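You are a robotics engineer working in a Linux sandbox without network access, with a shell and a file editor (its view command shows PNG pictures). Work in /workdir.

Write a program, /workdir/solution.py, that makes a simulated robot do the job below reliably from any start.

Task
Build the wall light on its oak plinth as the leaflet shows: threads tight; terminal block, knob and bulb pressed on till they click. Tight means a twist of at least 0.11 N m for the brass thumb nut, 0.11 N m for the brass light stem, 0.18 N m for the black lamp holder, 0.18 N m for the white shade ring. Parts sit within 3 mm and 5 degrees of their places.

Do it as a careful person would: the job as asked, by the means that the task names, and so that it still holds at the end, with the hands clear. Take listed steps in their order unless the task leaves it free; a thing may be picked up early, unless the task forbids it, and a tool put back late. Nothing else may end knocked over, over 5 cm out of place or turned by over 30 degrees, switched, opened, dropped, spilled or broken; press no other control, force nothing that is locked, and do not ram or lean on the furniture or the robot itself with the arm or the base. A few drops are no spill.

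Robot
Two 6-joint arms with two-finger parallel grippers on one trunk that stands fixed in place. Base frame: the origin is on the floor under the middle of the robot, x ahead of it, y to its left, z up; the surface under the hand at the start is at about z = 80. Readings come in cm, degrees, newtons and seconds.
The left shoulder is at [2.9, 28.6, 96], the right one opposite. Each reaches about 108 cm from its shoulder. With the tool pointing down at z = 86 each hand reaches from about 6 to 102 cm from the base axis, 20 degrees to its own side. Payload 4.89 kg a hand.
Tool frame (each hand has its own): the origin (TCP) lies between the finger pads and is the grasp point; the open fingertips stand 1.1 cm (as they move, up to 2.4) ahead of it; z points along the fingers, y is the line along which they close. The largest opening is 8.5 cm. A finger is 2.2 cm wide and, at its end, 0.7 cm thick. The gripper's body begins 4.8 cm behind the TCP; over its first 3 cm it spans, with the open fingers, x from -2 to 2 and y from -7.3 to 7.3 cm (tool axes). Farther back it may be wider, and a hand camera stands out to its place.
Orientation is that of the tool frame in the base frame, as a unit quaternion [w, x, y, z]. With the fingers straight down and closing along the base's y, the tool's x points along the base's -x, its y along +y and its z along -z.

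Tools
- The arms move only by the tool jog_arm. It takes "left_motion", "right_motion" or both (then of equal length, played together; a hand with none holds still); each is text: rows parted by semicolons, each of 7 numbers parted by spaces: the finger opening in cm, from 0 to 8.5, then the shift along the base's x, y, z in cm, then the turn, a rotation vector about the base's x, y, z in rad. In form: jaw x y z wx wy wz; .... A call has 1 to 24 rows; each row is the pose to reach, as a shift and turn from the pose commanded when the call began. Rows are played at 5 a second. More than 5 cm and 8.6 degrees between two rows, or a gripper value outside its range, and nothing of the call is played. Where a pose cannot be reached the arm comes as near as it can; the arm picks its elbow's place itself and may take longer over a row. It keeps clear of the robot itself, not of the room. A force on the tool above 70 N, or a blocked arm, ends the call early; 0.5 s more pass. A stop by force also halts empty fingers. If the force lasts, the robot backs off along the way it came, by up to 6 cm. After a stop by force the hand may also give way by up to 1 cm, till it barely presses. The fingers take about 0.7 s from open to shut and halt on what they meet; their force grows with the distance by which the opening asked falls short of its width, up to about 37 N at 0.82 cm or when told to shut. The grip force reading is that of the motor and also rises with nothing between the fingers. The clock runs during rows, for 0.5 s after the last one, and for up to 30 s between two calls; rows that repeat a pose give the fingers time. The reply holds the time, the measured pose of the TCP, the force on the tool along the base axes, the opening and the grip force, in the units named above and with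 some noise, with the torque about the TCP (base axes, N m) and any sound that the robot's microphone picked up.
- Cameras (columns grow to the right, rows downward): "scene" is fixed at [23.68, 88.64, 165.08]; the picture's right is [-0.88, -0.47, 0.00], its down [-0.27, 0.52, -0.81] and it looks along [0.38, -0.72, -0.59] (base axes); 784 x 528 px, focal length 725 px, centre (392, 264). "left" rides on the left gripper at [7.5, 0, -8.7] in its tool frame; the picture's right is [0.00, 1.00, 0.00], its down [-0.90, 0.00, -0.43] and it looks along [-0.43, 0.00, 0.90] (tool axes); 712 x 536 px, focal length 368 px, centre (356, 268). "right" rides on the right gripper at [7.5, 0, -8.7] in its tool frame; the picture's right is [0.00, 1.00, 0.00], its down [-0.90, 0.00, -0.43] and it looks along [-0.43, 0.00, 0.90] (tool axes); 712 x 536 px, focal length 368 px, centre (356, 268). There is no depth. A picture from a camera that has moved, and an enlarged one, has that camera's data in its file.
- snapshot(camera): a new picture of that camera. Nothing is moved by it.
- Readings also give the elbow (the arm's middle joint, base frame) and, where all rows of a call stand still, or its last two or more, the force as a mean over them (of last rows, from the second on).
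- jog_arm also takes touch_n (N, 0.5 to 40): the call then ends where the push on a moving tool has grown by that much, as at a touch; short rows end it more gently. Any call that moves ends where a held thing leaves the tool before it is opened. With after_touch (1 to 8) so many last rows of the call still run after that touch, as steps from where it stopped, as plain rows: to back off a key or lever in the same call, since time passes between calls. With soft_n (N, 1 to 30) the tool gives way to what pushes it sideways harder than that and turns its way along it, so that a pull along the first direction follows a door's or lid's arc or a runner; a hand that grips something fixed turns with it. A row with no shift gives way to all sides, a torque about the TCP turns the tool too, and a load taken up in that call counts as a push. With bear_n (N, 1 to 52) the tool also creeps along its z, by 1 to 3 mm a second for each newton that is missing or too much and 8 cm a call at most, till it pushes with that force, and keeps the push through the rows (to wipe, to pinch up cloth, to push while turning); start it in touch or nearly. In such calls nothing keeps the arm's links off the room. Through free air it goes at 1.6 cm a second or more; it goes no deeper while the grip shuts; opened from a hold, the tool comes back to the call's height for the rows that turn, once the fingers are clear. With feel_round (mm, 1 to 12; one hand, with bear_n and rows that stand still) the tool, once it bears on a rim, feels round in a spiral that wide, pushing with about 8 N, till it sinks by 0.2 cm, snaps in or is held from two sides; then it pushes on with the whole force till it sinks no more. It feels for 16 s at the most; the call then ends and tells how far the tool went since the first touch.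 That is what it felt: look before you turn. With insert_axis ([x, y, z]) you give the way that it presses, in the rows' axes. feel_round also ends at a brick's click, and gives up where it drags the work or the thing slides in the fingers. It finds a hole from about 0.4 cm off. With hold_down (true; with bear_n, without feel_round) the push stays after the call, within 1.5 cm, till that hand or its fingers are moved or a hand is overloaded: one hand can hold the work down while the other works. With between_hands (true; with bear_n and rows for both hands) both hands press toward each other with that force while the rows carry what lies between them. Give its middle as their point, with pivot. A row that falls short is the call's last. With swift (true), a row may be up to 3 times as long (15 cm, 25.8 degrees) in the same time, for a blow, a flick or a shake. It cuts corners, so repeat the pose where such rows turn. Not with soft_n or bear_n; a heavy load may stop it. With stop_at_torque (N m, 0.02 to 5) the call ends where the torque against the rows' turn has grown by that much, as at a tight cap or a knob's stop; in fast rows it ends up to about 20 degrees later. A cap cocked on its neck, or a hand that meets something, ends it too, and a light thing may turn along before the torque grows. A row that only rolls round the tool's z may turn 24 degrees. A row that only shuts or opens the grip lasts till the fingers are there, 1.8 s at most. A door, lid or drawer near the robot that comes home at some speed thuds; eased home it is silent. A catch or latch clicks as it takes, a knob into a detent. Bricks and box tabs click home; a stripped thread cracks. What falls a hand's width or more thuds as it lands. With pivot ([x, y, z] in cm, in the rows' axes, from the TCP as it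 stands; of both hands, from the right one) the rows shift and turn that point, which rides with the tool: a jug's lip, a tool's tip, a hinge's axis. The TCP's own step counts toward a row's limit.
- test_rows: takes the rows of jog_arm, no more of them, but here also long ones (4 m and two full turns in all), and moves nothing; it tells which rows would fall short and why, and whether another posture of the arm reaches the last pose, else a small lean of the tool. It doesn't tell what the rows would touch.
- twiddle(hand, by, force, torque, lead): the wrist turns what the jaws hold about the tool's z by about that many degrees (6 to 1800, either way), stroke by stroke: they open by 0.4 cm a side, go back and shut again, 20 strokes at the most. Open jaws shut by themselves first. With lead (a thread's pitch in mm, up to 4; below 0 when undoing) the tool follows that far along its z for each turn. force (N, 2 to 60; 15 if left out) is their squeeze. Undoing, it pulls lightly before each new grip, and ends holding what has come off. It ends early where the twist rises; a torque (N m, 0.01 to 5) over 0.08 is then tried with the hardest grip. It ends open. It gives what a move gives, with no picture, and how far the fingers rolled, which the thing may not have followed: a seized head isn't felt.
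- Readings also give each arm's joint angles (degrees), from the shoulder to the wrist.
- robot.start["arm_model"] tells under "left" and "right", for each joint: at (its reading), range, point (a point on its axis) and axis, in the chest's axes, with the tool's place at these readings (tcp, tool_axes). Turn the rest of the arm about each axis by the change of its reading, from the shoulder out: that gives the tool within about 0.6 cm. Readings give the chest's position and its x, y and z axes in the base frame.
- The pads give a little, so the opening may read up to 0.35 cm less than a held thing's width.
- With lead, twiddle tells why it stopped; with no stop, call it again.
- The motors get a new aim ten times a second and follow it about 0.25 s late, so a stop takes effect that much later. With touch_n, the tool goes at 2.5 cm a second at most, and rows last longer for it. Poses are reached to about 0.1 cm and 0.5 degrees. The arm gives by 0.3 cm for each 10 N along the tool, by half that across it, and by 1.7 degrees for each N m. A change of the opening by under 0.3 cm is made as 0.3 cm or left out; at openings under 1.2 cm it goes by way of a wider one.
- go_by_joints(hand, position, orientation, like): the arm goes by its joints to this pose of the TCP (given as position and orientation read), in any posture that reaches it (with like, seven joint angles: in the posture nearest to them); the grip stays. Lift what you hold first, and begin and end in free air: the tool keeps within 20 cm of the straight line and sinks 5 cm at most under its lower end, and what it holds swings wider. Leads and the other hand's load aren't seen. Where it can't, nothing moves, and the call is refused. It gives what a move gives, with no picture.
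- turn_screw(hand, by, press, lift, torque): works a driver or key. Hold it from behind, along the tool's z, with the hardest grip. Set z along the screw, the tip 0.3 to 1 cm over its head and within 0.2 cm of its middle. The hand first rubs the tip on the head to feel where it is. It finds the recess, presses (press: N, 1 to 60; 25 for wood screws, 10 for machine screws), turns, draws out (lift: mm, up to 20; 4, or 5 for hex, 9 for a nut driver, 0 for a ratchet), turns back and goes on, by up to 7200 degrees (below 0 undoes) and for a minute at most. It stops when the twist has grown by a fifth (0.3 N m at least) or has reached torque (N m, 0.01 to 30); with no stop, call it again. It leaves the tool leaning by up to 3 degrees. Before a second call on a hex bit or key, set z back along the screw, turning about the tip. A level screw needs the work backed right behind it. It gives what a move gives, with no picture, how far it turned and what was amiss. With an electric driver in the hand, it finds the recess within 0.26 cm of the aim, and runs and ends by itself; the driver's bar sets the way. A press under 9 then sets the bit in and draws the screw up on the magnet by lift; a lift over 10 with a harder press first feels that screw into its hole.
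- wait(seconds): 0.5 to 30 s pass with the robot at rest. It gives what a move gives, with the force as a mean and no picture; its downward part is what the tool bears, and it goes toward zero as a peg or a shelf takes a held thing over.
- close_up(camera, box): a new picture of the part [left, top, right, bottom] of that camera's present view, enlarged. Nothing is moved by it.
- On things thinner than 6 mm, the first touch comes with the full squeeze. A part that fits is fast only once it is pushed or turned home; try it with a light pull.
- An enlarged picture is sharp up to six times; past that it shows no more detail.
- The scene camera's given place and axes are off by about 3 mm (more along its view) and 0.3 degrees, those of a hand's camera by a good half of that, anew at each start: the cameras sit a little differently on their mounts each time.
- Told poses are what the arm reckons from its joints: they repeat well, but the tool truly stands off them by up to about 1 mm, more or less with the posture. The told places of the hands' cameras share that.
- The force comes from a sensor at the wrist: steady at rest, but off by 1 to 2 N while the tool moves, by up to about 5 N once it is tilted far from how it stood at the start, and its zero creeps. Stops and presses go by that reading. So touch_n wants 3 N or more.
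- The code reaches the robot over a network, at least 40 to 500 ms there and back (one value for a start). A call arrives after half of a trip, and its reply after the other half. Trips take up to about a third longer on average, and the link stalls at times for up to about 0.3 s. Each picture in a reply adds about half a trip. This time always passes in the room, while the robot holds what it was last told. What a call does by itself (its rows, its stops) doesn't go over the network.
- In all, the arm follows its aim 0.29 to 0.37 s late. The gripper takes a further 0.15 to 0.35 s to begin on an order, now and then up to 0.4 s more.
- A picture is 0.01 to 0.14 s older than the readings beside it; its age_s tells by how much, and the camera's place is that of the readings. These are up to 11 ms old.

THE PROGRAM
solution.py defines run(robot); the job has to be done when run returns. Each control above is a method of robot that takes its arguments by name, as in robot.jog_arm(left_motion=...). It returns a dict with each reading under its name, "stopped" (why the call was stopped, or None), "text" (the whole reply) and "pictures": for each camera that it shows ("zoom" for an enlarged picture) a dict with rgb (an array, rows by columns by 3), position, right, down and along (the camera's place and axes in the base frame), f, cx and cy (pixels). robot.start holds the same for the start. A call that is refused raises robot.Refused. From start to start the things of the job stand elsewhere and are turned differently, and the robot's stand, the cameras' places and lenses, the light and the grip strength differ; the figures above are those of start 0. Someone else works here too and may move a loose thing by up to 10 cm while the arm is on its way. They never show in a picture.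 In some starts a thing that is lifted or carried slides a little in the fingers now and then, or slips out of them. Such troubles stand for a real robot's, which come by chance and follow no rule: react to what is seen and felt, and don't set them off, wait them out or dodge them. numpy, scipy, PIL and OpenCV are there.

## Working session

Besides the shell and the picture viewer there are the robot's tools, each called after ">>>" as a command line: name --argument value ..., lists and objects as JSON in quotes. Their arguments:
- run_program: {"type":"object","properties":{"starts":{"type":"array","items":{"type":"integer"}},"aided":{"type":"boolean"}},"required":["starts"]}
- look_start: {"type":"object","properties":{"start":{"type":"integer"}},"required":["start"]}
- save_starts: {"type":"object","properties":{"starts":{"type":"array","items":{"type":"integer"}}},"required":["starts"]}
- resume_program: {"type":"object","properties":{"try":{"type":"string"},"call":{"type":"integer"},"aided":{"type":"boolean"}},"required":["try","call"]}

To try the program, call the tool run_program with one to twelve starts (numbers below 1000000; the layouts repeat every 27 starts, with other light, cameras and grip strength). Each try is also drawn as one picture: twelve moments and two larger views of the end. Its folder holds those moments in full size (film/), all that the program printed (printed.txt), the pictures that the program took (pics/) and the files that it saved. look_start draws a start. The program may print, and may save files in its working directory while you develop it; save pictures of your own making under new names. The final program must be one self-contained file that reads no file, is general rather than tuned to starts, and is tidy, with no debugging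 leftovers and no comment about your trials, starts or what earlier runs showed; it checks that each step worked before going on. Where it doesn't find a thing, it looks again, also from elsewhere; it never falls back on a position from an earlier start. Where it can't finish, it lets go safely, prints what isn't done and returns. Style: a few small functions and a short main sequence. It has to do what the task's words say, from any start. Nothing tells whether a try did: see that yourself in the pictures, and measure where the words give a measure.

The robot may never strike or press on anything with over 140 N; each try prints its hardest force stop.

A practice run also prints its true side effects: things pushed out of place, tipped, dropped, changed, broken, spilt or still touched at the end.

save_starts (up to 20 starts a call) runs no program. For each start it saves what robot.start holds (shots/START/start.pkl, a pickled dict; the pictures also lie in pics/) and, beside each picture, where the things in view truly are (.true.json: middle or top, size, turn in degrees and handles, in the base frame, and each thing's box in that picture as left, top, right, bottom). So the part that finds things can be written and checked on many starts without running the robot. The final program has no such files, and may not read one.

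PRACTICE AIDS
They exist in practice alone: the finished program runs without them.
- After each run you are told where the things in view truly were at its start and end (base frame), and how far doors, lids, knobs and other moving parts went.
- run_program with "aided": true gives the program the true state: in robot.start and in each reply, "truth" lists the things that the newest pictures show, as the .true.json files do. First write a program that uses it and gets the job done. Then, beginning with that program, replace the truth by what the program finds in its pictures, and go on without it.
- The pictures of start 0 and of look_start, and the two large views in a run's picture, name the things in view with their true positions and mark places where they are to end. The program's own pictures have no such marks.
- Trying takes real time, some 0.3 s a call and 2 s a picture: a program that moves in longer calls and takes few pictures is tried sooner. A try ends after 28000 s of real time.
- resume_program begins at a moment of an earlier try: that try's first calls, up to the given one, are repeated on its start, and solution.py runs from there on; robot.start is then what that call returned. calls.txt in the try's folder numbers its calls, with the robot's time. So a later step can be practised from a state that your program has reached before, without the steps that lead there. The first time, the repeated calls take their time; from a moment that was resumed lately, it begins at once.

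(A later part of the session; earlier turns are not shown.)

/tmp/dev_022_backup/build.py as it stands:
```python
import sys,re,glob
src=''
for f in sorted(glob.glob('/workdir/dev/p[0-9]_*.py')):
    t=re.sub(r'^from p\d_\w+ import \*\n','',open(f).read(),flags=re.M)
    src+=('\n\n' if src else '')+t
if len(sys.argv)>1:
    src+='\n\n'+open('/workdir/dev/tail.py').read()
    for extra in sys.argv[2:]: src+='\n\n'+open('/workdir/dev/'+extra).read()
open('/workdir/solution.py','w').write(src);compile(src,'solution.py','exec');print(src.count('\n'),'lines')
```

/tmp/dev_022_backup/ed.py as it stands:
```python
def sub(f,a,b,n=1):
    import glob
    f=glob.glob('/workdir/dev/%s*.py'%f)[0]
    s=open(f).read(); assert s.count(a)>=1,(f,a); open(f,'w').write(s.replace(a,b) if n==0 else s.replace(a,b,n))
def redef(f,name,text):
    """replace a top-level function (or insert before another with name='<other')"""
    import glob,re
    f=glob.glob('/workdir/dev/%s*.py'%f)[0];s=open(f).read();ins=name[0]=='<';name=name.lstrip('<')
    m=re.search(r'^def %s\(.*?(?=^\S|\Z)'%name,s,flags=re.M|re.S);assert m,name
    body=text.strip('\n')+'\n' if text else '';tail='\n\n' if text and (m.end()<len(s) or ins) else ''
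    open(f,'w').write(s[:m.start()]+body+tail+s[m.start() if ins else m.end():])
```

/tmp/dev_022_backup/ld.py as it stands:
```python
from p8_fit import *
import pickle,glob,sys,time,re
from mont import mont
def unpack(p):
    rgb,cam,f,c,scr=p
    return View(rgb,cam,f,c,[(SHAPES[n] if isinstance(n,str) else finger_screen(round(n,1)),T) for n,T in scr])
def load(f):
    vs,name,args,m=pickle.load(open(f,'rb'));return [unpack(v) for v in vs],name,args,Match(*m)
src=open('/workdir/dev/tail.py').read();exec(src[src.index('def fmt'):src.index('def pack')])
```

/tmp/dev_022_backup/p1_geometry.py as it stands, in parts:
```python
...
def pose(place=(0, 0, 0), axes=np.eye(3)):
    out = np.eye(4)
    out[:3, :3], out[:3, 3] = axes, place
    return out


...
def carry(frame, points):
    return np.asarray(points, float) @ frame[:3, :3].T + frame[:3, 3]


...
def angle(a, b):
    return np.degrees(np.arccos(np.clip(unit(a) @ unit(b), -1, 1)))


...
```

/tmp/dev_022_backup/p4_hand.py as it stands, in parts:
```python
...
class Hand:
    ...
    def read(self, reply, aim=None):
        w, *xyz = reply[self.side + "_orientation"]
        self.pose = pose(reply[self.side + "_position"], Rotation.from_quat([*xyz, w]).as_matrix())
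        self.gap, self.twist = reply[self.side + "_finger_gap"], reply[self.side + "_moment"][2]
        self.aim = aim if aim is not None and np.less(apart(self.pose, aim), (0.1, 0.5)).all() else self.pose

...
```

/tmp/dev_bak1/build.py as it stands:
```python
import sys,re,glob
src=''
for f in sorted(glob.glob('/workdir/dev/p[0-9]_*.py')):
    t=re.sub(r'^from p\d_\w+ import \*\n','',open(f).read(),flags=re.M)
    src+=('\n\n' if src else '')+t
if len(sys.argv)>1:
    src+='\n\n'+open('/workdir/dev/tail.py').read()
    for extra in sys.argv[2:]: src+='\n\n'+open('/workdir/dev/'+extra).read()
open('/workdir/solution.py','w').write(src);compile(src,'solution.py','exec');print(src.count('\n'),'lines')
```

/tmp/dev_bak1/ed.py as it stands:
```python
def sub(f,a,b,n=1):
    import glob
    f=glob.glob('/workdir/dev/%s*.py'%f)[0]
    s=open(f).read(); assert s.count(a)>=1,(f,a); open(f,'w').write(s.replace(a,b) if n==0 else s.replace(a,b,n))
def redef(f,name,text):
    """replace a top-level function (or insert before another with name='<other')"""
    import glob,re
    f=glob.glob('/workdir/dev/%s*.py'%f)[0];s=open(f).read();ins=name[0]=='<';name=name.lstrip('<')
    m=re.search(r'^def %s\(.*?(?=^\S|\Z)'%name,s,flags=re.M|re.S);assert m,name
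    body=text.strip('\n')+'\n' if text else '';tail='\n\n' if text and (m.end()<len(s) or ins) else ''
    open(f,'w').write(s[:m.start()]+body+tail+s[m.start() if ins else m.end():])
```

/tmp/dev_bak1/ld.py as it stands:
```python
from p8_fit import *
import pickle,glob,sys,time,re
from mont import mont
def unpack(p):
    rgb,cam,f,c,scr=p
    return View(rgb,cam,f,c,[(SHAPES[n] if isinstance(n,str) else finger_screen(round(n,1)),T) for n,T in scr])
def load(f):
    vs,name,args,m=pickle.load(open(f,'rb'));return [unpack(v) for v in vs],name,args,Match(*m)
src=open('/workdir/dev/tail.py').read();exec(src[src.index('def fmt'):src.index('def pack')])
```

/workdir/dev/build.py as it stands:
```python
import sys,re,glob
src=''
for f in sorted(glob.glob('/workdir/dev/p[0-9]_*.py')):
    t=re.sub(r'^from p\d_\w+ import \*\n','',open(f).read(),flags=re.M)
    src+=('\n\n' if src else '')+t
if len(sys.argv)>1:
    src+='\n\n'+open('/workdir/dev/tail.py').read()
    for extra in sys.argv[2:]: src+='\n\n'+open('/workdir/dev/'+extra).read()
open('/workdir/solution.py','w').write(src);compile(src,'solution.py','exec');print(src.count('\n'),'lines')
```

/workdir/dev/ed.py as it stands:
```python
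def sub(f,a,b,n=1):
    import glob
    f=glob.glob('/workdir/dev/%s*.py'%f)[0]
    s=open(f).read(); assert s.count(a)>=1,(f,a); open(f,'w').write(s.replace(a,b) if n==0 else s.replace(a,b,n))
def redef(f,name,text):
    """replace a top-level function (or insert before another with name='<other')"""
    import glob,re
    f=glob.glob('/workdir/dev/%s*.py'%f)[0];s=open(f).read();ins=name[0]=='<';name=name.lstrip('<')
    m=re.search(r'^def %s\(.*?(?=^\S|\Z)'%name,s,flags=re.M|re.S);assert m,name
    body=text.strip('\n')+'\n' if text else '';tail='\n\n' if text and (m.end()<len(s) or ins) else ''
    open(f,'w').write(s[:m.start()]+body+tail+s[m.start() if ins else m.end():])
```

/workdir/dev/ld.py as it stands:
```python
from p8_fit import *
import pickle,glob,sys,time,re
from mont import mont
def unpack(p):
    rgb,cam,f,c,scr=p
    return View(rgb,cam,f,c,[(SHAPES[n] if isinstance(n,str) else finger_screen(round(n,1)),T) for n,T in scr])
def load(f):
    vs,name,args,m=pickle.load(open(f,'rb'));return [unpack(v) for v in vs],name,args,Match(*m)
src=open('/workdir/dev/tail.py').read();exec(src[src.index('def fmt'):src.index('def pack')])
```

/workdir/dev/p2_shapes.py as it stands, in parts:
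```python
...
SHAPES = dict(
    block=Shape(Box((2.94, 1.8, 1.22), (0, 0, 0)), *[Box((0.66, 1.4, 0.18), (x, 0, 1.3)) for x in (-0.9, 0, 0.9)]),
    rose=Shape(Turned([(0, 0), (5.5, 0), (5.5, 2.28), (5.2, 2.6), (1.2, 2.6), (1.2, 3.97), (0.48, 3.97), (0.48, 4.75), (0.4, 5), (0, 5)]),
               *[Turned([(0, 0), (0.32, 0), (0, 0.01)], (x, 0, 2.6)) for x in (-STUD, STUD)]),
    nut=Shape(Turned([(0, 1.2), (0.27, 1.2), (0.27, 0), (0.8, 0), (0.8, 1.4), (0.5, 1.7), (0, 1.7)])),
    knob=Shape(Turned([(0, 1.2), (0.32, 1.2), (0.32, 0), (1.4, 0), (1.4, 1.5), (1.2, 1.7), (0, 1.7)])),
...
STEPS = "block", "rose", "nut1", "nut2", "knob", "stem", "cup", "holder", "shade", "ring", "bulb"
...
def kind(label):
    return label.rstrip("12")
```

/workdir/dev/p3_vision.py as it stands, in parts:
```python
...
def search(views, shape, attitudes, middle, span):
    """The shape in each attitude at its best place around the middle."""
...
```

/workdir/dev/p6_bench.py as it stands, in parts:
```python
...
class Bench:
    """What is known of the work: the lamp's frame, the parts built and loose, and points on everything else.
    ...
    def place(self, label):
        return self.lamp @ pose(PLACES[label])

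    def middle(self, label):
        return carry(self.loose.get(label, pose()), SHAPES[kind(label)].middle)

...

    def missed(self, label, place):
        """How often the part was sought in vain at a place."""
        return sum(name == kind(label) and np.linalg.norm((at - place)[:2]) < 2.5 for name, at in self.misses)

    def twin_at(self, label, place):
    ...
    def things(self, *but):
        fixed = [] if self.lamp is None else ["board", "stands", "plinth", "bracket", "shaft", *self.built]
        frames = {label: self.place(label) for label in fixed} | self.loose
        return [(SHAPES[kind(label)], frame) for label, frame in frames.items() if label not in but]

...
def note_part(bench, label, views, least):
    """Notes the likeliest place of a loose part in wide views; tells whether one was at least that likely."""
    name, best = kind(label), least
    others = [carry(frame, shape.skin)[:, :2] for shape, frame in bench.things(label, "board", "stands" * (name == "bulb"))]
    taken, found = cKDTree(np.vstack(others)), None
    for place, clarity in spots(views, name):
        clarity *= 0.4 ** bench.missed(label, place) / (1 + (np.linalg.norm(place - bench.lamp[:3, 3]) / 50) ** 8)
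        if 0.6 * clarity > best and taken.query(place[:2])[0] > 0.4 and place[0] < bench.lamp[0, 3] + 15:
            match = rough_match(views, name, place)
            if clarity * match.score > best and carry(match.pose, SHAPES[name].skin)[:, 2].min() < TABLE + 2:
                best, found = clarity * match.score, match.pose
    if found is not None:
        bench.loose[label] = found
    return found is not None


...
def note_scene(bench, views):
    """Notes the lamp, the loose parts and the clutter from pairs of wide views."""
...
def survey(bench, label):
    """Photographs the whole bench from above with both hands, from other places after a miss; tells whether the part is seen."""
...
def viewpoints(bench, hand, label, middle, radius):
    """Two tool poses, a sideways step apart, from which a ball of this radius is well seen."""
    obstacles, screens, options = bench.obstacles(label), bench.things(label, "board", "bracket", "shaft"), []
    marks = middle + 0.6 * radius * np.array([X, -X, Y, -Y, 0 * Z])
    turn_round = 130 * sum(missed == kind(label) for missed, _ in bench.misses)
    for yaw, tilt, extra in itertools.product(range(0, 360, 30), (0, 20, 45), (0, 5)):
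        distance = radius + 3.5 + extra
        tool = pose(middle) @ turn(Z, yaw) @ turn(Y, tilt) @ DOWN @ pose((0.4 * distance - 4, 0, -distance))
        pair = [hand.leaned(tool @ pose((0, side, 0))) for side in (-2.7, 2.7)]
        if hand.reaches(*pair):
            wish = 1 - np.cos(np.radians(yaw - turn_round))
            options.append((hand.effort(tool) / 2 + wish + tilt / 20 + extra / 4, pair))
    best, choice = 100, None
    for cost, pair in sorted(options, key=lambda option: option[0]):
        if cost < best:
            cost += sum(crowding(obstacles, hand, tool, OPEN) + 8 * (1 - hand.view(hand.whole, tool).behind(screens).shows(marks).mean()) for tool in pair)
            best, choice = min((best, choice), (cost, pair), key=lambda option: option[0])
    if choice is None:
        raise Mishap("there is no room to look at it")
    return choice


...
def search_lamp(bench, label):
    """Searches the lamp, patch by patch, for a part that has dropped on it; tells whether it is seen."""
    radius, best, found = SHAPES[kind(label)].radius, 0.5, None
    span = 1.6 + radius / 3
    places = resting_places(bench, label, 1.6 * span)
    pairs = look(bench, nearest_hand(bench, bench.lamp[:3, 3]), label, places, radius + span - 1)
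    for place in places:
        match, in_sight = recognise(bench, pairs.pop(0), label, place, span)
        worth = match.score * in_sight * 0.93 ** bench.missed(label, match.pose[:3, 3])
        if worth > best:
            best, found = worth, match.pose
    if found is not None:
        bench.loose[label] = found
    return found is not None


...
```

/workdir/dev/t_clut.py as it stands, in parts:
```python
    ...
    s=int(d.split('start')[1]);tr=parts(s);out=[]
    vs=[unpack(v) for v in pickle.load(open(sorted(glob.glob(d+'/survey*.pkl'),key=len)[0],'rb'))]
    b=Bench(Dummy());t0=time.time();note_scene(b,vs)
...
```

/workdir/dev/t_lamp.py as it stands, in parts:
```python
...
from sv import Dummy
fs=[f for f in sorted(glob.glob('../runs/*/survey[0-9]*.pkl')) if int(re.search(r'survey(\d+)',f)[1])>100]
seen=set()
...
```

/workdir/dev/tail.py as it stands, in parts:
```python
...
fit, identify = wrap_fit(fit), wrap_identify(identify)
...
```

```bash
cd /workdir; cat > dev/sc.py <<'E'
import re,glob,sys
for f in sorted(glob.glob('/workdir/runs/%s_start%s*/log.txt'%(sys.argv[1],sys.argv[2] if len(sys.argv)>2 else ''))):
    print('==',f); scan=None; on=False
    for l in open(f):
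        if l.startswith('  #') or 'TEST' in l: continue
        if '> complete' in l: on=False
        if '! ' in l: on=True
        if '> search_lamp' in l: scan=[]; print(l.strip()[:60]); continue
        if scan is not None:
            m=re.search(r'identify \d+ \w+ score (\S+) len (\S+)',l)
            if m: scan.append(((float(m[1])-.15)*float(m[2])**.4,l.strip().split(' ',3)[3])); continue
            scan.sort(key=lambda x:-x[0])
            for s in scan[:3]: print('      ',s[1][:150])
            scan=None
        if on and re.search(r'! |search_nearby|> survey|> set_down|> complete|identify|grasp [lr]|> lower',l): print(l.strip()[:150])
E
python3 dev/sc.py 028 290; python3 dev/sc.py 028 256;  python3 dev/sc.py 028 258
```

```text
== /workdir/runs/028_start290/log.txt
#2 t0 r4 ! plan {'block': 2, 'holder': 1, 'shade': 1, 'bulb': 1}
#69 t99 r230 ! DROP block p[79.46  1.11 90.13] tilt 0.3 dir 162 yaw 90.4
#74 t105 r242 > search_nearby block
#80 t112 r257 identify 4 block score 0.21 len 65.9 p[ 65.47 -17.74  83.36] tilt 88.1 dir -1 yaw -6.6 mid [ 66.21 -17.76  83.39]
#80 t112 r257 identify 5 block score 0.26 len 63.9 p[ 65.6  -12.01  81.46] tilt 89.1 dir -0 yaw 3.8 mid [ 66.34 -12.01  81.47]
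#80 t112 r257 identify 6 block score 0.10 len 17.2 p[95.39 16.87 83.2 ] tilt 98.3 dir 123 yaw -42.6 mid [94.99 17.48 83.09]
#80 t112 r258 identify 7 block score 0.20 len 73.3 p[73.56 26.9  81.19] tilt 32.2 dir -103 yaw -4.3 mid [73.47 26.51 81.82]
#80 t112 r258 > search_lamp block
       identify 23 block score 0.65 len 30.0 p[75.93 -1.06 84.38] tilt 179.3 dir 154 yaw 101.2 mid [75.92 -1.06 83.64]
       identify 27 block score 0.65 len 30.0 p[75.93 -1.03 84.33] tilt 178.1 dir 121 yaw 101.4 mid [75.92 -1.01 83.59]
       identify 11 block score 0.77 len 11.8 p[ 73.5  -12.71  80.74] tilt 86.0 dir 1 yaw 90.5 mid [ 74.24 -12.7   80.79]
#136 t127 r357 ! search_lamp True p[75.93 -1.06 84.38] tilt 179.3 dir 154 yaw 101.2
#142 t164 r399 identify 33 block score 0.64 len 30.3 p[75.96 -1.04 84.31] tilt 179.4 dir 9 yaw 101.2 mid [75.97 -1.04 83.57]
#142 t164 r399 grasp right incline 135 width 3.0 shallow True open 4.6 direct False
#147 t173 r415 > set_down right
#160 t189 r452 identify 36 block score 0.53 len 48.9 p[52.93 -1.01 80.85] tilt 88.5 dir -165 yaw -74.9 mid [52.22 -1.2  80.87]
#160 t189 r453 grasp right incline 70 width 3.0 shallow False open 4.6 direct False
#165 t198 r468 > set_down right
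#178 t214 r505 identify 39 block score 0.55 len 67.1 p[51.91 -1.27 80.01] tilt 1.7 dir 90 yaw 120.0 mid [51.91 -1.25 80.75]
#178 t214 r505 grasp right incline 0 width 1.8 shallow False open 3.4000000000000004 direct True
#185 t228 r531 ! DROP block p[80.8  -1.95 88.53] tilt 0.4 dir -101 yaw 90.5
#190 t235 r542 > search_nearby block
#196 t241 r556 identify 41 block score 0.25 len 55.8 p[ 85.31 -26.07  80.75] tilt 46.7 dir -41 yaw -14.6 mid [ 85.71 -26.42  81.26]
#196 t241 r556 identify 42 block score 0.24 len 50.8 p[ 65.82 -14.8   81.45] tilt 90.7 dir -2 yaw -160.1 mid [ 66.56 -14.82  81.44]
#196 t241 r556 identify 43 block score 0.24 len 18.9 p[71.49 -6.73 82.09] tilt 96.1 dir 144 yaw -69.8 mid [70.89 -6.3  82.01]
#196 t241 r556 > search_lamp block
       identify 67 block score 0.80 len 10.3 p[75.82  2.18 81.84] tilt 94.1 dir -180 yaw -89.9 mid [75.09  2.18 81.79]
       identify 63 block score 0.60 len 24.8 p[75.85  2.97 81.48] tilt 94.3 dir 180 yaw -32.4 mid [75.11  2.97 81.42]
       identify 47 block score 0.75 len 10.8 p[ 75.9  -12.66  81.72] tilt 94.1 dir -180 yaw -89.9 mid [ 75.16 -12.67  81.66]
#250 t250 r645 ! search_lamp False p[80.79 -1.95 88.53] tilt 0.4 dir -101 yaw 90.5
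#250 t250 r645 > survey block
#308 t359 r837 identify 69 block score 0.18 len 32.4 p[ 85.55 -26.62  80.33] tilt 94.8 dir 88 yaw -110.5 mid [ 85.57 -25.89  80.26]
#308 t359 r837 ! examine it is not where it was seen
#308 t359 r837 ! locate it is not in sight
#308 t359 r837 > search_nearby block
#314 t367 r854 identify 70 block score 0.31 len 28.8 p[ 81.19 -44.62  80.88] tilt 89.9 dir -34 yaw -119.2 mid [ 81.8  -45.03  80.88]
#314 t367 r854 identify 71 block score 0.28 len 57.8 p[ 91.53 -46.39  82.83] tilt 92.4 dir -5 yaw 85.5 mid [ 92.27 -46.45  82.8 ]
#314 t367 r854 identify 72 block score 0.18 len 14.7 p[ 76.88 -26.46  82.54] tilt 85.1 dir -6 yaw 84.1 mid [ 77.61 -26.54  82.6 ]
#314 t367 r855 identify 73 block score 0.29 len 28.8 p[ 84.36 -44.45  83.26] tilt 88.1 dir 152 yaw -156.9 mid [ 83.71 -44.1   83.29]
#314 t367 r855 identify 74 block score 0.00 len 0.0 p[ 65.4  -17.14  83.4 ] tilt 90.0 dir -90 yaw -90.0 mid [ 65.4  -17.88  83.4 ]
#314 t367 r856 identify 75 block score 0.08 len 43.6 p[ 88.47 -34.88  80.24] tilt 27.4 dir -141 yaw -69.4 mid [ 88.21 -35.09  80.9 ]
#314 t367 r856 identify 76 block score 0.11 len 45.7 p[ 85.47 -35.82  80.21] tilt 23.3 dir 109 yaw -89.9 mid [ 85.37 -35.54  80.89]
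#314 t367 r857 identify 77 block score 0.26 len 53.4 p[ 93.79 -34.98  80.53] tilt 91.0 dir -1 yaw 88.9 mid [ 94.53 -34.99  80.52]
#314 t367 r857 identify 78 block score 0.16 len 57.2 p[ 80.68 -38.38  82.91] tilt 27.6 dir -70 yaw 73.9 mid [ 80.8  -38.7   83.57]
#314 t367 r858 identify 79 block score 0.19 len 7.3 p[ 78.09 -23.06  80.83] tilt 94.0 dir -24 yaw -156.9 mid [ 78.76 -23.37  80.78]
#314 t367 r858 > survey block
#372 t452 r1035 identify 80 block score 0.28 len 37.9 p[ 93.55 -27.76  81.53] tilt 93.4 dir 1 yaw 146.1 mid [ 94.29 -27.75  81.49]
#372 t452 r1035 ! examine it is not where it was seen
#372 t452 r1035 > search_lamp block
       identify 88 block score 0.73 len 13.3 p[ 73.44 -12.53  81.65] tilt 87.5 dir 0 yaw 89.8 mid [ 74.18 -12.53  81.68]
       identify 100 block score 0.76 len 10.6 p[73.36  2.58 81.29] tilt 88.7 dir 0 yaw 90.7 mid [74.1   2.58 81.3 ]
       identify 84 block score 0.79 len 8.1 p[ 75.94 -12.52  81.7 ] tilt 94.5 dir -180 yaw -89.8 mid [ 75.2  -12.53  81.64]
#426 t463 r1130 ! search_lamp False p[ 93.53 -28.42  80.57] tilt 89.0 dir 1 yaw 90.9
#426 t463 r1130 ! locate it is not in sight
#426 t463 r1131 > search_nearby block
#432 t500 r1185 identify 106 block score 0.35 len 54.0 p[ 89.67 -44.81  83.34] tilt 89.4 dir 40 yaw 113.5 mid [ 90.24 -44.33  83.34]
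#432 t500 r1186 identify 107 block score 0.23 len 18.5 p[ 77.29 -28.06  81.81] tilt 91.6 dir 12 yaw -103.3 mid [ 78.02 -27.91  81.79]
#432 t500 r1186 identify 108 block score 0.25 len 38.6 p[ 79.66 -37.55  81.05] tilt 95.3 dir 91 yaw -100.1 mid [ 79.65 -36.81  80.99]
#432 t500 r1187 identify 109 block score 0.24 len 37.6 p[ 85.   -37.51  80.93] tilt 95.3 dir 89 yaw -63.2 mid [ 85.01 -36.77  80.86]
#432 t500 r1188 identify 110 block score 0.25 len 42.1 p[ 88.8  -37.47  81.27] tilt 94.9 dir 90 yaw -95.9 mid [ 88.8  -36.73  81.2 ]
#432 t500 r1188 identify 111 block score 0.21 len 40.2 p[ 84.28 -45.31  80.54] tilt 97.3 dir 134 yaw -136.5 mid [ 83.77 -44.79  80.45]
#432 t500 r1189 identify 112 block score 0.28 len 40.6 p[ 94.4  -36.41  83.09] tilt 85.3 dir 1 yaw 90.5 mid [ 95.14 -36.4   83.15]
#432 t500 r1189 > survey block
#490 t584 r1344 identify 113 block score 0.29 len 39.2 p[ 88.78 -44.08  83.14] tilt 96.2 dir -90 yaw 83.6 mid [ 88.78 -44.82  83.06]
#490 t584 r1344 ! examine it is not where it was seen
== /workdir/runs/028_start256/log.txt
#2 t0 r4 ! plan {'cup': 1, 'holder': 1, 'ring': 1, 'bulb': 1}
#331 t521 r1531 ! best_grasp there is no room to grip it
#331 t521 r1531 ! pick there is no room to grip it
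#331 t521 r1531 > search_nearby knob
#337 t528 r1544 identify 27 knob score 0.45 len 32.3 p[ 59.66 -19.8   80.26] tilt 8.1 dir -146 yaw -135.3 mid [ 59.56 -19.87  81.1 ]
#337 t528 r1544 identify 28 knob score 0.45 len 41.3 p[68.58 -7.62 81.27] tilt 2.3 dir 82 yaw -0.0 mid [68.58 -7.58 82.12]
#343 t533 r1554 identify 29 knob score 0.71 len 41.4 p[68.63 -7.21 80.85] tilt 0.4 dir -110 yaw 0.0 mid [68.63 -7.22 81.7 ]
#343 t533 r1554 grasp right incline 0 width 2.8 shallow False open 4.4 direct True
#354 t547 r1584 > lower right
#444 t701 r1925 ! DROP cup p[80.44  4.31 96.64] tilt 0.2 dir 172 yaw -75.1
#449 t708 r1937 > search_nearby cup
#455 t712 r1946 identify 46 cup score 0.51 len 87.8 p[73.2  -1.52 81.93] tilt 31.5 dir 175 yaw 180.0 mid [72.86 -1.49 82.49]
#461 t717 r1958 identify 47 cup score 0.85 len 91.6 p[73.15 -1.44 82.16] tilt 34.9 dir 180 yaw 180.0 mid [72.77 -1.44 82.69]
#461 t717 r1958 grasp left incline 0 width 4.4 shallow False open 6.0 direct True
#472 t732 r1995 > lower left
#491 t759 r2050 ! DROP holder p[77.79  8.96 96.86] tilt 0.2 dir 142 yaw 14.9
#496 t766 r2061 > search_nearby holder
#502 t771 r2071 identify 54 holder score 0.42 len 68.9 p[71.52 12.94 82.68] tilt 94.4 dir -172 yaw 12.5 mid [69.3  12.61 82.5 ]
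#508 t776 r2082 identify 55 holder score 0.37 len 64.2 p[71.82 12.95 83.25] tilt 101.7 dir -172 yaw 7.8 mid [69.63 12.65 82.8 ]
#508 t776 r2082 ! examine it is not where it was seen
#508 t776 r2082 > search_lamp holder
       identify 74 holder score 0.91 len 4.9 p[78.88 12.76 86.07] tilt 39.8 dir -65 yaw -69.1 mid [79.5  11.46 87.8 ]
       identify 73 holder score 0.61 len 9.8 p[81.65  7.67 91.47] tilt 111.5 dir 124 yaw -57.0 mid [80.47  9.4  90.64]
       identify 67 holder score 0.56 len 8.6 p[79.18  7.08 82.38] tilt 72.3 dir -180 yaw -168.4 mid [77.03  7.08 83.06]
#555 t789 r2169 ! search_lamp False p[71.52 12.94 82.68] tilt 94.4 dir -172 yaw 12.5
#555 t789 r2169 > survey holder
#612 t886 r2349 identify 77 holder score 0.26 len 74.5 p[ 88.93 -35.76  83.4 ] tilt 91.3 dir -90 yaw 89.2 mid [ 88.93 -38.01  83.35]
#612 t886 r2349 ! examine it is not where it was seen
#612 t886 r2349 ! locate it is not in sight
#612 t886 r2349 > search_nearby holder
#618 t893 r2363 identify 78 holder score 0.35 len 61.4 p[ 80.02 -34.26  83.01] tilt 89.4 dir -179 yaw -179.2 mid [ 77.77 -34.3   83.03]
#618 t893 r2363 identify 79 holder score 0.19 len 75.9 p[ 68.97 -22.18  82.38] tilt 104.8 dir -94 yaw 87.7 mid [ 68.81 -24.35  81.81]
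#618 t893 r2363 identify 80 holder score 0.22 len 58.6 p[ 70.91 -16.15  82.57] tilt 92.0 dir -7 yaw 170.5 mid [ 73.14 -16.43  82.49]
#624 t898 r2373 identify 81 holder score 0.23 len 57.9 p[ 75.25 -34.1   81.54] tilt 75.3 dir 1 yaw 0.0 mid [ 77.43 -34.07  82.11]
#624 t898 r2373 ! examine it is not where it was seen
#624 t898 r2373 > survey holder
#684 t973 r2509 identify 82 holder score 0.73 len 81.2 p[67.38 12.34 82.21] tilt 75.9 dir 8 yaw -0.2 mid [69.54 12.64 82.75]
#684 t973 r2510 grasp left incline 80 width 2.8 shallow False open 4.4 direct False
#689 t983 r2527 > set_down left
#702 t1004 r2570 identify 85 holder score 0.74 len 96.1 p[52.05  3.64 79.93] tilt 0.1 dir -112 yaw 0.0 mid [52.05  3.64 82.18]
#702 t1004 r2571 grasp left incline 0 width 2.8 shallow False open 4.4 direct True
#713 t1018 r2602 > lower left
#794 t1164 r2970 ! DROP ring p[80.75  5.46 99.61] tilt 0.2 dir 172 yaw 14.9
#799 t1171 r2982 > search_nearby ring
#805 t1175 r2991 > search_lamp ring
       identify 119 ring score 0.61 len 86.6 p[80.84  5.41 96.6 ] tilt 32.6 dir -96 yaw -89.9 mid [80.8   5.09 97.11]
       identify 109 ring score 0.59 len 86.6 p[80.84  5.41 96.61] tilt 32.6 dir -96 yaw -89.9 mid [80.8   5.09 97.11]
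       identify 113 ring score 0.59 len 86.6 p[80.84  5.41 96.6 ] tilt 32.6 dir -96 yaw -89.9 mid [80.8   5.09 97.11]
#851 t1183 r3068 ! search_lamp True p[80.84  5.41 96.6 ] tilt 32.6 dir -96 yaw -89.9
#857 t1206 r3101 identify 120 ring score 0.59 len 82.8 p[80.77  5.46 96.66] tilt 32.4 dir -96 yaw -89.9 mid [80.74  5.14 97.16]
#857 t1206 r3101 > best_grasp ring
#857 t1206 r3102 grasp left incline -20 width 4.2 shallow False open 5.800000000000001 direct False
#862 t1217 r3122 > set_down left
#875 t1233 r3158 identify 123 ring score 0.58 len 88.1 p[58.13  3.63 79.97] tilt 0.3 dir -10 yaw -0.0 mid [58.14  3.63 80.57]
#875 t1233 r3158 > best_grasp ring
#875 t1233 r3158 grasp left incline 0 width 4.2 shallow False open 5.800000000000001 direct True
#886 t1248 r3190 > lower left
#931 t1333 r3382 ! DROP bulb p[79.59  9.1  99.78] tilt 0.1 dir -44 yaw -164.8
#936 t1341 r3394 > search_nearby bulb
#944 t1351 r3412 identify 131 bulb score 0.15 len 12.2 p[96.1  -2.94 83.92] tilt 80.0 dir 124 yaw 125.3 mid [93.8   0.43 84.64]
#944 t1351 r3412 identify 132 bulb score 0.11 len 21.4 p[66.69 -7.02 80.93] tilt 73.5 dir 114 yaw 108.7 mid [65.08 -3.38 82.11]
#944 t1351 r3412 > search_lamp bulb
       identify 144 bulb score 0.76 len 40.9 p[80.22  8.48 97.4 ] tilt 60.8 dir 159 yaw 163.0 mid [76.85  9.8  99.42]
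       identify 140 bulb score 0.36 len 22.7 p[78.    5.26 94.07] tilt 65.3 dir 34 yaw 36.4 mid [81.12  7.37 95.8 ]
       identify 141 bulb score 0.34 len 21.2 p[84.24  6.57 93.37] tilt 52.4 dir 166 yaw 162.2 mid [81.06  7.38 95.9 ]
#974 t1358 r3457 ! search_lamp True p[80.22  8.48 97.4 ] tilt 60.8 dir 159 yaw 163.0
#980 t1368 r3471 identify 146 bulb score 0.67 len 42.9 p[74.08  9.48 96.29] tilt 42.8 dir 7 yaw 0.7 mid [76.88  9.81 99.34]
#980 t1368 r3471 grasp left incline -25 width 4.5 shallow False open 6.1 direct True
#984 t1376 r3482 ! pick the fingers did not find it
#990 t1383 r3496 identify 147 bulb score 0.80 len 46.3 p[80.27  8.46 97.24] tilt 59.7 dir 161 yaw 162.1 mid [76.89  9.65 99.33]
#990 t1383 r3496 grasp left incline -10 width 4.5 shallow False open 6.1 direct True
#1001 t1400 r3546 > lower left
== /workdir/runs/028_start258/log.txt
#2 t0 r4 ! plan {'cup': 1, 'ring': 1, 'bulb': 1}
#373 t624 r1615 ! DROP cup p[78.29 11.85 96.44] tilt 0.5 dir 82 yaw -15.6
#378 t631 r1624 > search_nearby cup
#384 t634 r1631 identify 47 cup score 0.46 len 92.6 p[71.14 10.59 80.82] tilt 3.9 dir 44 yaw -0.0 mid [71.17 10.62 81.47]
#390 t639 r1640 identify 48 cup score 0.75 len 89.6 p[71.13 10.64 80.92] tilt 0.1 dir 133 yaw 0.0 mid [71.13 10.64 81.57]
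#390 t639 r1641 grasp left incline 0 width 4.4 shallow False open 6.0 direct True
#401 t653 r1670 > lower left
#498 t818 r2060 ! DROP ring p[ 77.23  11.18 100.68] tilt 0.1 dir -98 yaw 14.6
#503 t824 r2069 > search_nearby ring
#509 t828 r2078 > search_lamp ring
       identify 78 ring score 0.60 len 85.0 p[77.59 11.15 96.1 ] tilt 13.5 dir 20 yaw 0.1 mid [77.72 11.2  96.68]
       identify 79 ring score 0.59 len 85.2 p[77.59 11.16 96.08] tilt 13.5 dir 20 yaw 0.1 mid [77.72 11.21 96.66]
       identify 82 ring score 0.59 len 85.2 p[77.59 11.16 96.07] tilt 13.3 dir 21 yaw -0.5 mid [77.72 11.21 96.66]
#555 t836 r2140 ! search_lamp True p[77.59 11.15 96.1 ] tilt 13.5 dir 20 yaw 0.1
#561 t856 r2171 identify 89 ring score 0.69 len 84.5 p[77.53 11.28 96.04] tilt 13.4 dir 20 yaw 0.1 mid [77.66 11.33 96.63]
#561 t856 r2171 > best_grasp ring
#561 t856 r2171 grasp left incline 0 width 4.2 shallow False open 5.800000000000001 direct True
#572 t869 r2201 > lower left
#617 t956 r2425 ! DROP bulb p[79.2  10.39 99.91] tilt 0.4 dir 42 yaw -135.4
#622 t963 r2438 > search_nearby bulb
#630 t974 r2454 identify 95 bulb score 0.24 len 26.1 p[ 77.73 -25.79  82.78] tilt 71.5 dir 147 yaw 156.3 mid [ 74.42 -23.66  84.1 ]
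#630 t974 r2455 identify 96 bulb score 0.07 len 26.6 p[92.98 -8.36 82.3 ] tilt 61.3 dir 158 yaw 157.5 mid [89.61 -6.99 84.29]
#630 t974 r2455 > search_lamp bulb
       identify 105 bulb score 0.77 len 42.2 p[79.09  9.21 96.26] tilt 61.5 dir 123 yaw 120.8 mid [77.12 12.28 98.24]
       identify 108 bulb score 0.77 len 41.9 p[79.08  9.21 96.29] tilt 61.4 dir 123 yaw 126.1 mid [77.12 12.28 98.28]
       identify 109 bulb score 0.53 len 46.5 p[81.24 12.39 97.76] tilt 83.1 dir -178 yaw 179.9 mid [77.12 12.28 98.26]
#660 t979 r2493 ! search_lamp True p[79.09  9.21 96.26] tilt 61.5 dir 123 yaw 120.8
#666 t991 r2510 identify 110 bulb score 0.63 len 45.2 p[81.21 12.32 97.25] tilt 77.6 dir -180 yaw -179.8 mid [77.16 12.31 98.14]
#666 t991 r2511 grasp left incline 0 width 4.5 shallow False open 6.1 direct True
#672 t1009 r2552 ! pick the fingers did not find it
#678 t1015 r2565 identify 111 bulb score 0.81 len 44.0 p[79.25  9.26 96.2 ] tilt 61.3 dir 123 yaw 130.0 mid [77.29 12.32 98.19]
#678 t1015 r2565 grasp left incline -25 width 4.5 shallow True open 5.3 direct True
#683 t1030 r2589 ! pick the fingers did not find it
#690 t1039 r2610 identify 112 bulb score 0.82 len 37.6 p[79.19  9.29 96.19] tilt 61.5 dir 123 yaw 129.9 mid [77.23 12.36 98.17]
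#690 t1039 r2610 grasp left incline -10 width 4.5 shallow False open 5.3 direct True
#695 t1053 r2634 ! pick the fingers did not find it
#701 t1059 r2647 identify 113 bulb score 0.78 len 43.8 p[79.26  9.17 96.15] tilt 61.5 dir 124 yaw 121.1 mid [77.21 12.19 98.14]
#701 t1059 r2647 grasp left incline -10 width 4.5 shallow False open 6.1 direct True
#705 t1069 r2666 ! pick the fingers did not find it
#705 t1069 r2666 > search_nearby bulb
#711 t1074 r2678 identify 114 bulb score 0.17 len 44.1 p[87.73  0.19 81.52] tilt 62.6 dir 58 yaw 62.1 mid [89.69  3.31 83.43]
#711 t1074 r2678 > search_lamp bulb
       identify 123 bulb score 0.70 len 41.5 p[79.4   9.1  96.18] tilt 60.7 dir 125 yaw 126.1 mid [77.31 12.06 98.21]
       identify 126 bulb score 0.70 len 41.5 p[79.39  9.13 96.14] tilt 60.5 dir 125 yaw 126.0 mid [77.31 12.08 98.19]
       identify 125 bulb score 0.36 len 15.0 p[77.94 11.45 93.4 ] tilt 53.6 dir 14 yaw 18.0 mid [81.19 12.24 95.86]
#741 t1080 r2721 ! search_lamp True p[79.4   9.1  96.18] tilt 60.7 dir 125 yaw 126.1
#747 t1092 r2740 identify 128 bulb score 0.79 len 46.1 p[79.37  9.14 96.15] tilt 60.7 dir 125 yaw 132.7 mid [77.3  12.1  98.18]
#747 t1092 r2740 grasp left incline -25 width 4.5 shallow True open 5.3 direct True
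#751 t1100 r2757 ! pick the fingers did not find it
#751 t1100 r2757 > search_nearby bulb
#757 t1104 r2768 identify 129 bulb score 0.13 len 35.2 p[87.78  0.99 81.14] tilt 62.1 dir 60 yaw 62.0 mid [89.59  4.18 83.09]
#757 t1104 r2768 > search_lamp bulb
       identify 138 bulb score 0.76 len 41.6 p[79.34  9.14 96.24] tilt 61.4 dir 126 yaw 130.5 mid [77.2  12.09 98.22]
       identify 142 bulb score 0.54 len 46.4 p[81.29 12.33 97.63] tilt 81.5 dir -177 yaw 179.5 mid [77.2  12.09 98.24]
       identify 137 bulb score 0.27 len 31.8 p[79.11  8.67 95.32] tilt 81.2 dir 62 yaw 59.5 mid [81.05 12.28 95.96]
#787 t1113 r2816 ! search_lamp True p[79.34  9.14 96.24] tilt 61.4 dir 126 yaw 130.5
#793 t1125 r2834 identify 143 bulb score 0.82 len 36.7 p[79.36  9.19 96.17] tilt 61.4 dir 126 yaw 130.3 mid [77.22 12.14 98.15]
#793 t1125 r2834 grasp left incline -10 width 4.5 shallow False open 5.3 direct True
#798 t1138 r2856 ! pick the fingers did not find it
#798 t1138 r2856 > search_nearby bulb
#804 t1145 r2871 identify 144 bulb score 0.10 len 23.3 p[68.95 34.09 83.17] tilt 74.1 dir -179 yaw -171.5 mid [64.96 34.   84.31]
#804 t1145 r2871 identify 145 bulb score 0.07 len 28.2 p[65.53 19.92 80.22] tilt 0.0 dir 153 yaw 0.0 mid [65.53 19.92 84.37]
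```

```bash
cd /workdir; python3 dev/lg.py 028 256 322 332 | grep -v TEST | grep -v "^  #" | cut -c1-200; grep -A13 "> note_scene" runs/028_start256/log.txt | head -14 | cut -c1-150;  python3 dev/lg.py 028 258 666 706 | sed -E 's/(TEST#[0-9]+ )+/TEST.. /g' | grep -A3 "touch_n: 6" | cut -c1-250
```

```text
#322 t510 r1510 > verify left nut2
#323 t510 r1513 fit 25 verify nut score 0.80 len 11.5 p[81.    3.87 85.71] tilt 0.7 dir -89 yaw 90.0 moved [-0.08  0.06  0.01] 0.7 deg
#323 t510 r1513 > complete knob
#323 t510 r1513 > free_hands
#323 t510 r1513 > locate knob
#323 t510 r1513 > examine right knob
#331 t521 r1530 identify 26 knob score 0.62 len 21.8 p[ 59.21 -19.77  81.45] tilt 178.3 dir 15 yaw 180.0 mid [ 59.24 -19.76  80.6 ]
#331 t521 r1530 seen p[ 59.21 -19.77  81.45] tilt 178.3 dir 15 yaw 15.1
#331 t521 r1530 > pick knob
#331 t521 r1530 > best_grasp knob
#331 t521 r1531 ! best_grasp there is no room to grip it
#331 t521 r1531 ! pick there is no room to grip it
#331 t521 r1531 > free_hands
#331 t521 r1531 > locate knob
#331 t521 r1531 > search_nearby knob
#54 t49 r107 > note_scene
#54 t49 r143 lamp p[81.03  7.51 83.1 ] tilt 0.0 dir 0 yaw 90.0 clutter 30967
#54 t49 r143    rose p[87.9  23.69 80.73] tilt 0.0 dir 0 yaw 0.4 mid [87.9 23.7 83.2]
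#54 t49 r143    shade p[ 85.56 -16.52  80.86] tilt 0.0 dir 0 yaw 0.0 mid [ 85.6 -16.5  82.4]
#54 t49 r143    cup p[73.18 19.53 80.74] tilt 6.4 dir -2 yaw -0.0 mid [73.2 19.5 81.4]
#54 t49 r143    stem p[84.   32.63 81.04] tilt 91.0 dir 167 yaw -12.8 mid [80.7 33.4 81. ]
#54 t49 r143    holder p[56.92 -3.23 79.85] tilt 1.8 dir 146 yaw 0.0 mid [56.9 -3.2 82.1]
#54 t49 r143    bulb p[ 71.5  -15.24  81.13] tilt 0.0 dir -99 yaw 0.0 mid [ 71.5 -15.2  85.3]
#54 t49 r143    ring p[ 59.41 -19.74  80.15] tilt 0.8 dir -68 yaw 0.0 mid [ 59.4 -19.7  80.7]
#54 t49 r143    knob p[ 59.53 -19.72  79.7 ] tilt 5.4 dir -153 yaw -0.1 mid [ 59.5 -19.8  80.5]
#54 t49 r143    block p[66.93 23.62 80.74] tilt 32.7 dir 178 yaw 179.0 mid [66.5 23.6 81.4]
#54 t49 r143    nut1 p[69.12 11.31 80.72] tilt 6.1 dir -3 yaw 0.2 mid [69.2 11.3 81.6]
#54 t49 r143    nut2 p[69.49 35.88 80.72] tilt 5.3 dir -113 yaw -0.1 mid [69.5 35.8 81.6]
#54 t49 r143 > examine left block
  #669 t999 l n11 [6.10 4.79 0.01 -1.05 0.00 0.00 0.00] {touch_n: 6} -> p[76.2, 12.34, 98.45] tilt77.6 j6 -86 gap6.12 g0 F[2.2, 2.4, 2.6] M[-0.12, 0.38, -0.31]  
  #670 t1005 l n1 [0.00 0.00 0.00 0.00 0.00 0.00 0.00]  -> p[76.17, 12.36, 98.24] tilt77.3 j6 -86 gap4.81 g39 F[1.2, 3.5, -3.3] M[-0.26, 0.55, -0.34]  
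  #671 t1007 l n1 [6.10 0.00 0.00 0.00 0.00 0.00 0.00]  -> p[76.12, 12.37, 98.21] tilt77.3 j6 -86 gap6.09 g0 F[2.3, 2.7, 2.5] M[-0.12, 0.38, -0.35]  
  #672 t1009 l n5 [6.10 -4.79 -0.07 1.17 0.00 -0.01 -0.00]  -> p[71.44, 12.28, 99.54] tilt77.8 j6 -86 gap6.09 g0 F[2.8, 2.2, 2.9] M[-0.08, 0.44, -0.28]  
--
  #682 t1028 l n11 [5.30 1.05 -2.56 -3.60 0.00 0.00 0.00] {touch_n: 6} -> p[76.9, 13.38, 99.89] tilt37.6 j6 141 gap5.28 g0 F[1.1, -0.1, -0.9] M[-0.21, -0.08, 0.09] stopped in row 11 (left hand): the force on the tool changed by as much as was asked; 
  #683 t1030 l n4 [5.30 -0.97 2.28 3.00 0.00 -0.00 -0.01]  -> p[75.92, 15.7, 102.87] tilt37.7 j6 138 gap5.28 g0 F[-0.1, 0.3, -2.3] M[-0.22, -0.15, 0.07]  
#683 t1030 r2589 ! pick the fingers did not find it
#683 t1030 r2589 > free_hands
--
  #694 t1051 l n11 [5.30 1.81 -3.22 -2.90 0.00 0.00 0.00] {touch_n: 6} -> p[76.63, 13.54, 99.7] tilt51.8 j6 148 gap5.28 g0 F[0.8, 0.1, -0.9] M[-0.31, -0.13, 0.03] stopped in row 11 (left hand): the force on the tool changed by as much as was asked; t
  #695 t1053 l n4 [5.30 -1.59 2.82 2.25 0.00 -0.00 -0.01]  -> p[75.05, 16.45, 101.92] tilt51.8 j6 144 gap5.28 g0 F[-0.4, 1.1, -1.7] M[-0.26, -0.2, 0.06]  
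#695 t1053 r2634 ! pick the fingers did not find it
#695 t1053 r2634 > free_hands
--
  #704 t1067 l n11 [6.10 1.89 -3.17 -2.90 0.00 0.00 0.00] {touch_n: 6} -> p[76.64, 13.29, 99.58] tilt52.0 j6 149 gap6.09 g0 F[-0.2, 0.7, -0.9] M[-0.3, -0.19, 0.05] stopped in row 11 (left hand): the force on the tool changed by as much as was asked; 
  #705 t1069 l n5 [6.10 -1.72 2.84 2.34 0.00 0.00 0.01]  -> p[74.95, 16.17, 101.87] tilt51.8 j6 146 gap6.09 g0 F[0.3, 0.4, -1.8] M[-0.21, -0.15, 0.03]  
#705 t1069 r2666 ! pick the fingers did not find it
#705 t1069 r2666 > free_hands
```

```bash
cd /workdir/dev; cat > t_blk.py <<'E'
from ld import *
import sys
T2=[0,17,34,90,146,163,180]
fs=[]
for run in sys.argv[1:]:
    fs+=sorted(glob.glob('/workdir/runs/%s*/ov/*identify_block.pkl'%run))
for f in fs:
    vs,name,(a,k),m=load(f)
    if k.get('rivals'): continue
    mid=a[0]
    if '028_start290' in f:
        if np.linalg.norm(mid[:2]-[79.5,-1.4])>3.3: continue
    elif m.score<.4 or a[1]>1.2: continue
    t=time.time(); m2=identify(vs,name,a[0],a[1],T2,**k)
    d=np.linalg.norm(carry(m.pose,SHAPES[name].middle)-carry(m2.pose,SHAPES[name].middle)); ang=angle(m.pose[:3,2],m2.pose[:3,2])
    print(f[14:45],'%.2f %.0f tilt %.0f | %.2f %.0f tilt %.0f d %.2f ang %.0f %.1fs'%(m.score,m.length,angle(m.pose[:3,2],Z),m2.score,m2.length,angle(m2.pose[:3,2],Z),d,ang,time.time()-t), carry(m2.pose,SHAPES[name].middle).round(1) if ang>5 else '',flush=True)
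E
export OMP_NUM_THREADS=1 PYTHONPATH=.:$PYTHONPATH; (python3 t_blk.py 028 026 022 021 > /tmp/b1 &  python3 t_blk.py 020 019 018 017 016 015 > /tmp/b2; wait); cat /tmp/b1; awk '$12>0.05 || $14>3' /tmp/b2; wc -l /tmp/b2
```

```text
028_start256/ov/003_0062_identi 0.66 67 tilt 35 | 0.66 67 tilt 35 d 0.00 ang 0 1.4s 
028_start258/ov/003_0062_identi 0.73 69 tilt 1 | 0.73 69 tilt 1 d 0.00 ang 0 1.4s 
028_start259/ov/003_0062_identi 0.61 67 tilt 2 | 0.61 67 tilt 2 d 0.00 ang 0 1.4s 
028_start290/ov/022_0136_identi 0.26 43 tilt 100 | 0.45 14 tilt 153 d 4.10 ang 103 2.0s [81.5 -2.1 82.8]
028_start290/ov/026_0136_identi 0.27 52 tilt 100 | 0.48 12 tilt 164 d 2.55 ang 96 2.1s [78.9 -0.8 82.5]
028_start290/ov/032_0136_identi 0.36 20 tilt 22 | 0.67 7 tilt 154 d 2.50 ang 172 2.1s [81.7 -2.3 82.5]
028_start290/ov/058_0250_identi 0.44 30 tilt 179 | 0.44 30 tilt 172 d 3.83 ang 8 1.9s [79.5 -1.4 84.2]
028_start290/ov/062_0250_identi 0.44 30 tilt 172 | 0.38 35 tilt 145 d 0.09 ang 29 1.9s [79.5 -1.4 84.1]
028_start290/ov/068_0250_identi 0.40 30 tilt 174 | 0.44 30 tilt 172 d 0.38 ang 7 1.9s [79.5 -1.4 84.2]
028_start290/ov/095_0426_identi 0.43 30 tilt 172 | 0.44 30 tilt 172 d 0.06 ang 0 2.3s 
028_start290/ov/099_0426_identi 0.44 30 tilt 172 | 0.36 35 tilt 145 d 0.13 ang 29 2.1s [79.5 -1.4 84.1]
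028_start290/ov/105_0426_identi 0.40 30 tilt 174 | 0.37 40 tilt 99 d 0.45 ang 79 2.0s [79.6 -1.1 84.3]
026_start273/ov/003_0062_identi 0.72 67 tilt 1 | 0.72 67 tilt 1 d 0.00 ang 0 1.4s 
026_start274/ov/003_0062_identi 0.61 69 tilt 1 | 0.61 69 tilt 1 d 0.00 ang 0 1.3s 
026_start274/ov/007_0080_identi 0.55 69 tilt 4 | 0.55 69 tilt 4 d 0.00 ang 0 1.4s 
026_start276/ov/003_0062_identi 0.63 70 tilt 28 | 0.63 70 tilt 28 d 0.00 ang 0 1.4s 
026_start279/ov/003_0062_identi 0.62 68 tilt 1 | 0.62 68 tilt 1 d 0.00 ang 0 1.4s 
026_start281/ov/003_0062_identi 0.61 67 tilt 2 | 0.61 67 tilt 2 d 0.00 ang 0 1.3s 
026_start284/ov/003_0060_identi 0.59 69 tilt 1 | 0.59 69 tilt 1 d 0.00 ang 0 1.3s 
026_start287/ov/003_0062_identi 0.59 68 tilt 2 | 0.59 68 tilt 2 d 0.00 ang 0 1.3s 
026_start290/ov/003_0062_identi 0.64 71 tilt 21 | 0.64 71 tilt 21 d 0.00 ang 0 1.3s 
022_start256/ov/003_0062_identi 0.65 67 tilt 35 | 0.65 67 tilt 35 d 0.00 ang 0 1.3s 
022_start258/ov/003_0062_identi 0.72 68 tilt 1 | 0.72 68 tilt 1 d 0.00 ang 0 1.3s 
022_start259/ov/003_0062_identi 0.62 67 tilt 2 | 0.62 67 tilt 2 d 0.00 ang 0 1.3s 
022_start264/ov/003_0062_identi 0.65 69 tilt 1 | 0.65 69 tilt 1 d 0.00 ang 0 1.3s 
022_start264/ov/007_0082_identi 0.59 67 tilt 3 | 0.59 67 tilt 3 d 0.00 ang 0 1.3s 
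022_start266/ov/003_0062_identi 0.65 67 tilt 36 | 0.65 67 tilt 36 d 0.00 ang 0 1.3s 
022_start267/ov/003_0062_identi 0.65 71 tilt 25 | 0.65 71 tilt 25 d 0.00 ang 0 1.3s 
022_start269/ov/003_0062_identi 0.74 66 tilt 1 | 0.74 66 tilt 1 d 0.00 ang 0 1.3s 
022_start272/ov/003_0062_identi 0.69 66 tilt 31 | 0.69 66 tilt 31 d 0.00 ang 0 1.3s 
021_start244/ov/003_0062_identi 0.60 69 tilt 1 | 0.60 69 tilt 1 d 0.00 ang 0 1.5s 
021_start245/ov/003_0062_identi 0.68 66 tilt 31 | 0.68 66 tilt 31 d 0.00 ang 0 1.4s 
021_start247/ov/003_0062_identi 0.59 69 tilt 1 | 0.59 69 tilt 1 d 0.00 ang 0 1.4s 
021_start248/ov/003_0062_identi 0.64 66 tilt 1 | 0.64 66 tilt 1 d 0.00 ang 0 1.4s 
021_start250/ov/003_0060_identi 0.64 69 tilt 2 | 0.64 69 tilt 2 d 0.00 ang 0 1.5s 
021_start253/ov/003_0062_identi 0.61 68 tilt 2 | 0.61 68 tilt 2 d 0.00 ang 0 1.6s 
021_start254/ov/003_0062_identi 0.59 67 tilt 2 | 0.59 67 tilt 2 d 0.00 ang 0 1.4s 
021_start255/ov/003_0062_identi 0.57 48 tilt 89 | 0.57 48 tilt 89 d 0.00 ang 0 1.4s 
021_start255/ov/006_0080_identi 0.57 69 tilt 3 | 0.57 69 tilt 3 d 0.00 ang 0 1.4s 
015_start143/ov/016_0074_identi 0.63 67 tilt 1 | 0.66 67 tilt 1 d 0.09 ang 2 1.4s 
015_start154/ov/017_0078_identi 0.53 47 tilt 89 | 0.53 48 tilt 89 d 0.17 ang 0 1.2s 
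015_start157/ov/008_0057_identi 0.67 67 tilt 1 | 0.64 68 tilt 0 d 0.07 ang 0 1.3s 
32 /tmp/b2
```

```bash
cd /workdir/dev; PYTHONPATH=.:$PYTHONPATH python3 - <<'E'
from ed import *
sub('p6_','''    def missed(self, label, place):
        """How often the part was sought in vain at a place."""
        return sum(name == kind(label) and np.linalg.norm((at - place)[:2]) < 2.5 for name, at in self.misses)
''','''    def missed(self, label, place=None):
        """How often the part was sought in vain, at a place or anywhere."""
        return sum(name == kind(label) and (place is None or np.linalg.norm((at - place)[:2]) < 2.5) for name, at in self.misses)
''')
sub('p6_','130 * sum(missed == kind(label) for missed, _ in bench.misses)','130 * bench.missed(label)')
sub('p6_','''    radius, best, found = SHAPES[kind(label)].radius, 0.5, None
''','''    radius, best, found = SHAPES[kind(label)].radius, 0.4 + 0.12 * 0.6 ** bench.missed(label), None
''')
sub('p6_','''    others = [carry(frame, shape.skin)[:, :2] for shape, frame in bench.things(label, "board", "stands" * (name == "bulb"))]
    taken, found = cKDTree(np.vstack(others)), None
''','''    others = [carry(frame, shape.skin) for shape, frame in bench.things(label, "board", "stands" * (name == "bulb"))]
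    hollows = [bench.middle(other) + 0.6 * np.array([X, -X, Y, -Y, Z]) for other in bench.loose if other != label]
    taken, found = cKDTree(np.vstack(others + hollows)[:, :2]), None
''')
E
cat > t_sv.py <<'E'
from ld import *
import os
# replay first surveys, compare knob and ring with where they were first examined
for d in sorted(sum([glob.glob('/workdir/runs/%s*'%r) for r in sys.argv[1:]],[])):
    fs=sorted(glob.glob(d+'/survey*.pkl'),key=lambda f:int(re.search(r'survey(\d+)',f)[1]))
    if not fs: continue
    b=Bench.__new__(Bench); b.lamp,b.built,b.loose,b.clutter,b.misses,b.grips,b.lost=None,[],{},np.zeros((0,3)),[],[],True
    views=[unpack(v) for v in pickle.load(open(fs[0],'rb'))]
    note_scene(b,views)
    log=open(d+'/log.txt').read(); blk=log[log.index('> note_scene'):].split('> examine')[0]
    out=[]
    for l in STEPS:
        m=re.search(r'   %s p.* mid \[(.*)\]'%l,blk); old=np.array(m[1].split(),float) if m else None
        new=b.middle(l) if l in b.loose else None
        if (old is None)!=(new is None) or (old is not None and np.linalg.norm(old-new)>.5): out.append((l,old,None if new is None else new.round(1)))
    print(d[14:],out,flush=True)
E
export OMP_NUM_THREADS=1 PYTHONPATH=.:$PYTHONPATH; (python3 t_sv.py 026 028_start256 > /tmp/b1 &  python3 t_sv.py 022 > /tmp/b2; wait); cat /tmp/b1 /tmp/b2
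```

```text
026_start273 []
026_start274 []
026_start276 []
026_start279 []
026_start281 [('knob', array([ 63.7, -19.8,  80.4]), array([70.1, 11.2, 81.8]))]
026_start284 []
026_start287 []
026_start290 []
028_start256 [('knob', array([ 59.5, -19.8,  80.5]), array([68.7, -7.2, 81.8]))]
022_start256 []
022_start258 []
022_start259 []
022_start264 []
022_start266 [('knob', array([ 72.5, -29.2,  81.2]), array([69.9, -6.4, 81.9]))]
022_start267 []
022_start269 []
022_start272 []
```

```bash
cd /workdir; mkdir -p dev/old/v029; cp dev/p?_*.py dev/old/v029/; python3 dev/build.py dev; grep -c DROPS solution.py
```

```text
1519 lines
0
```

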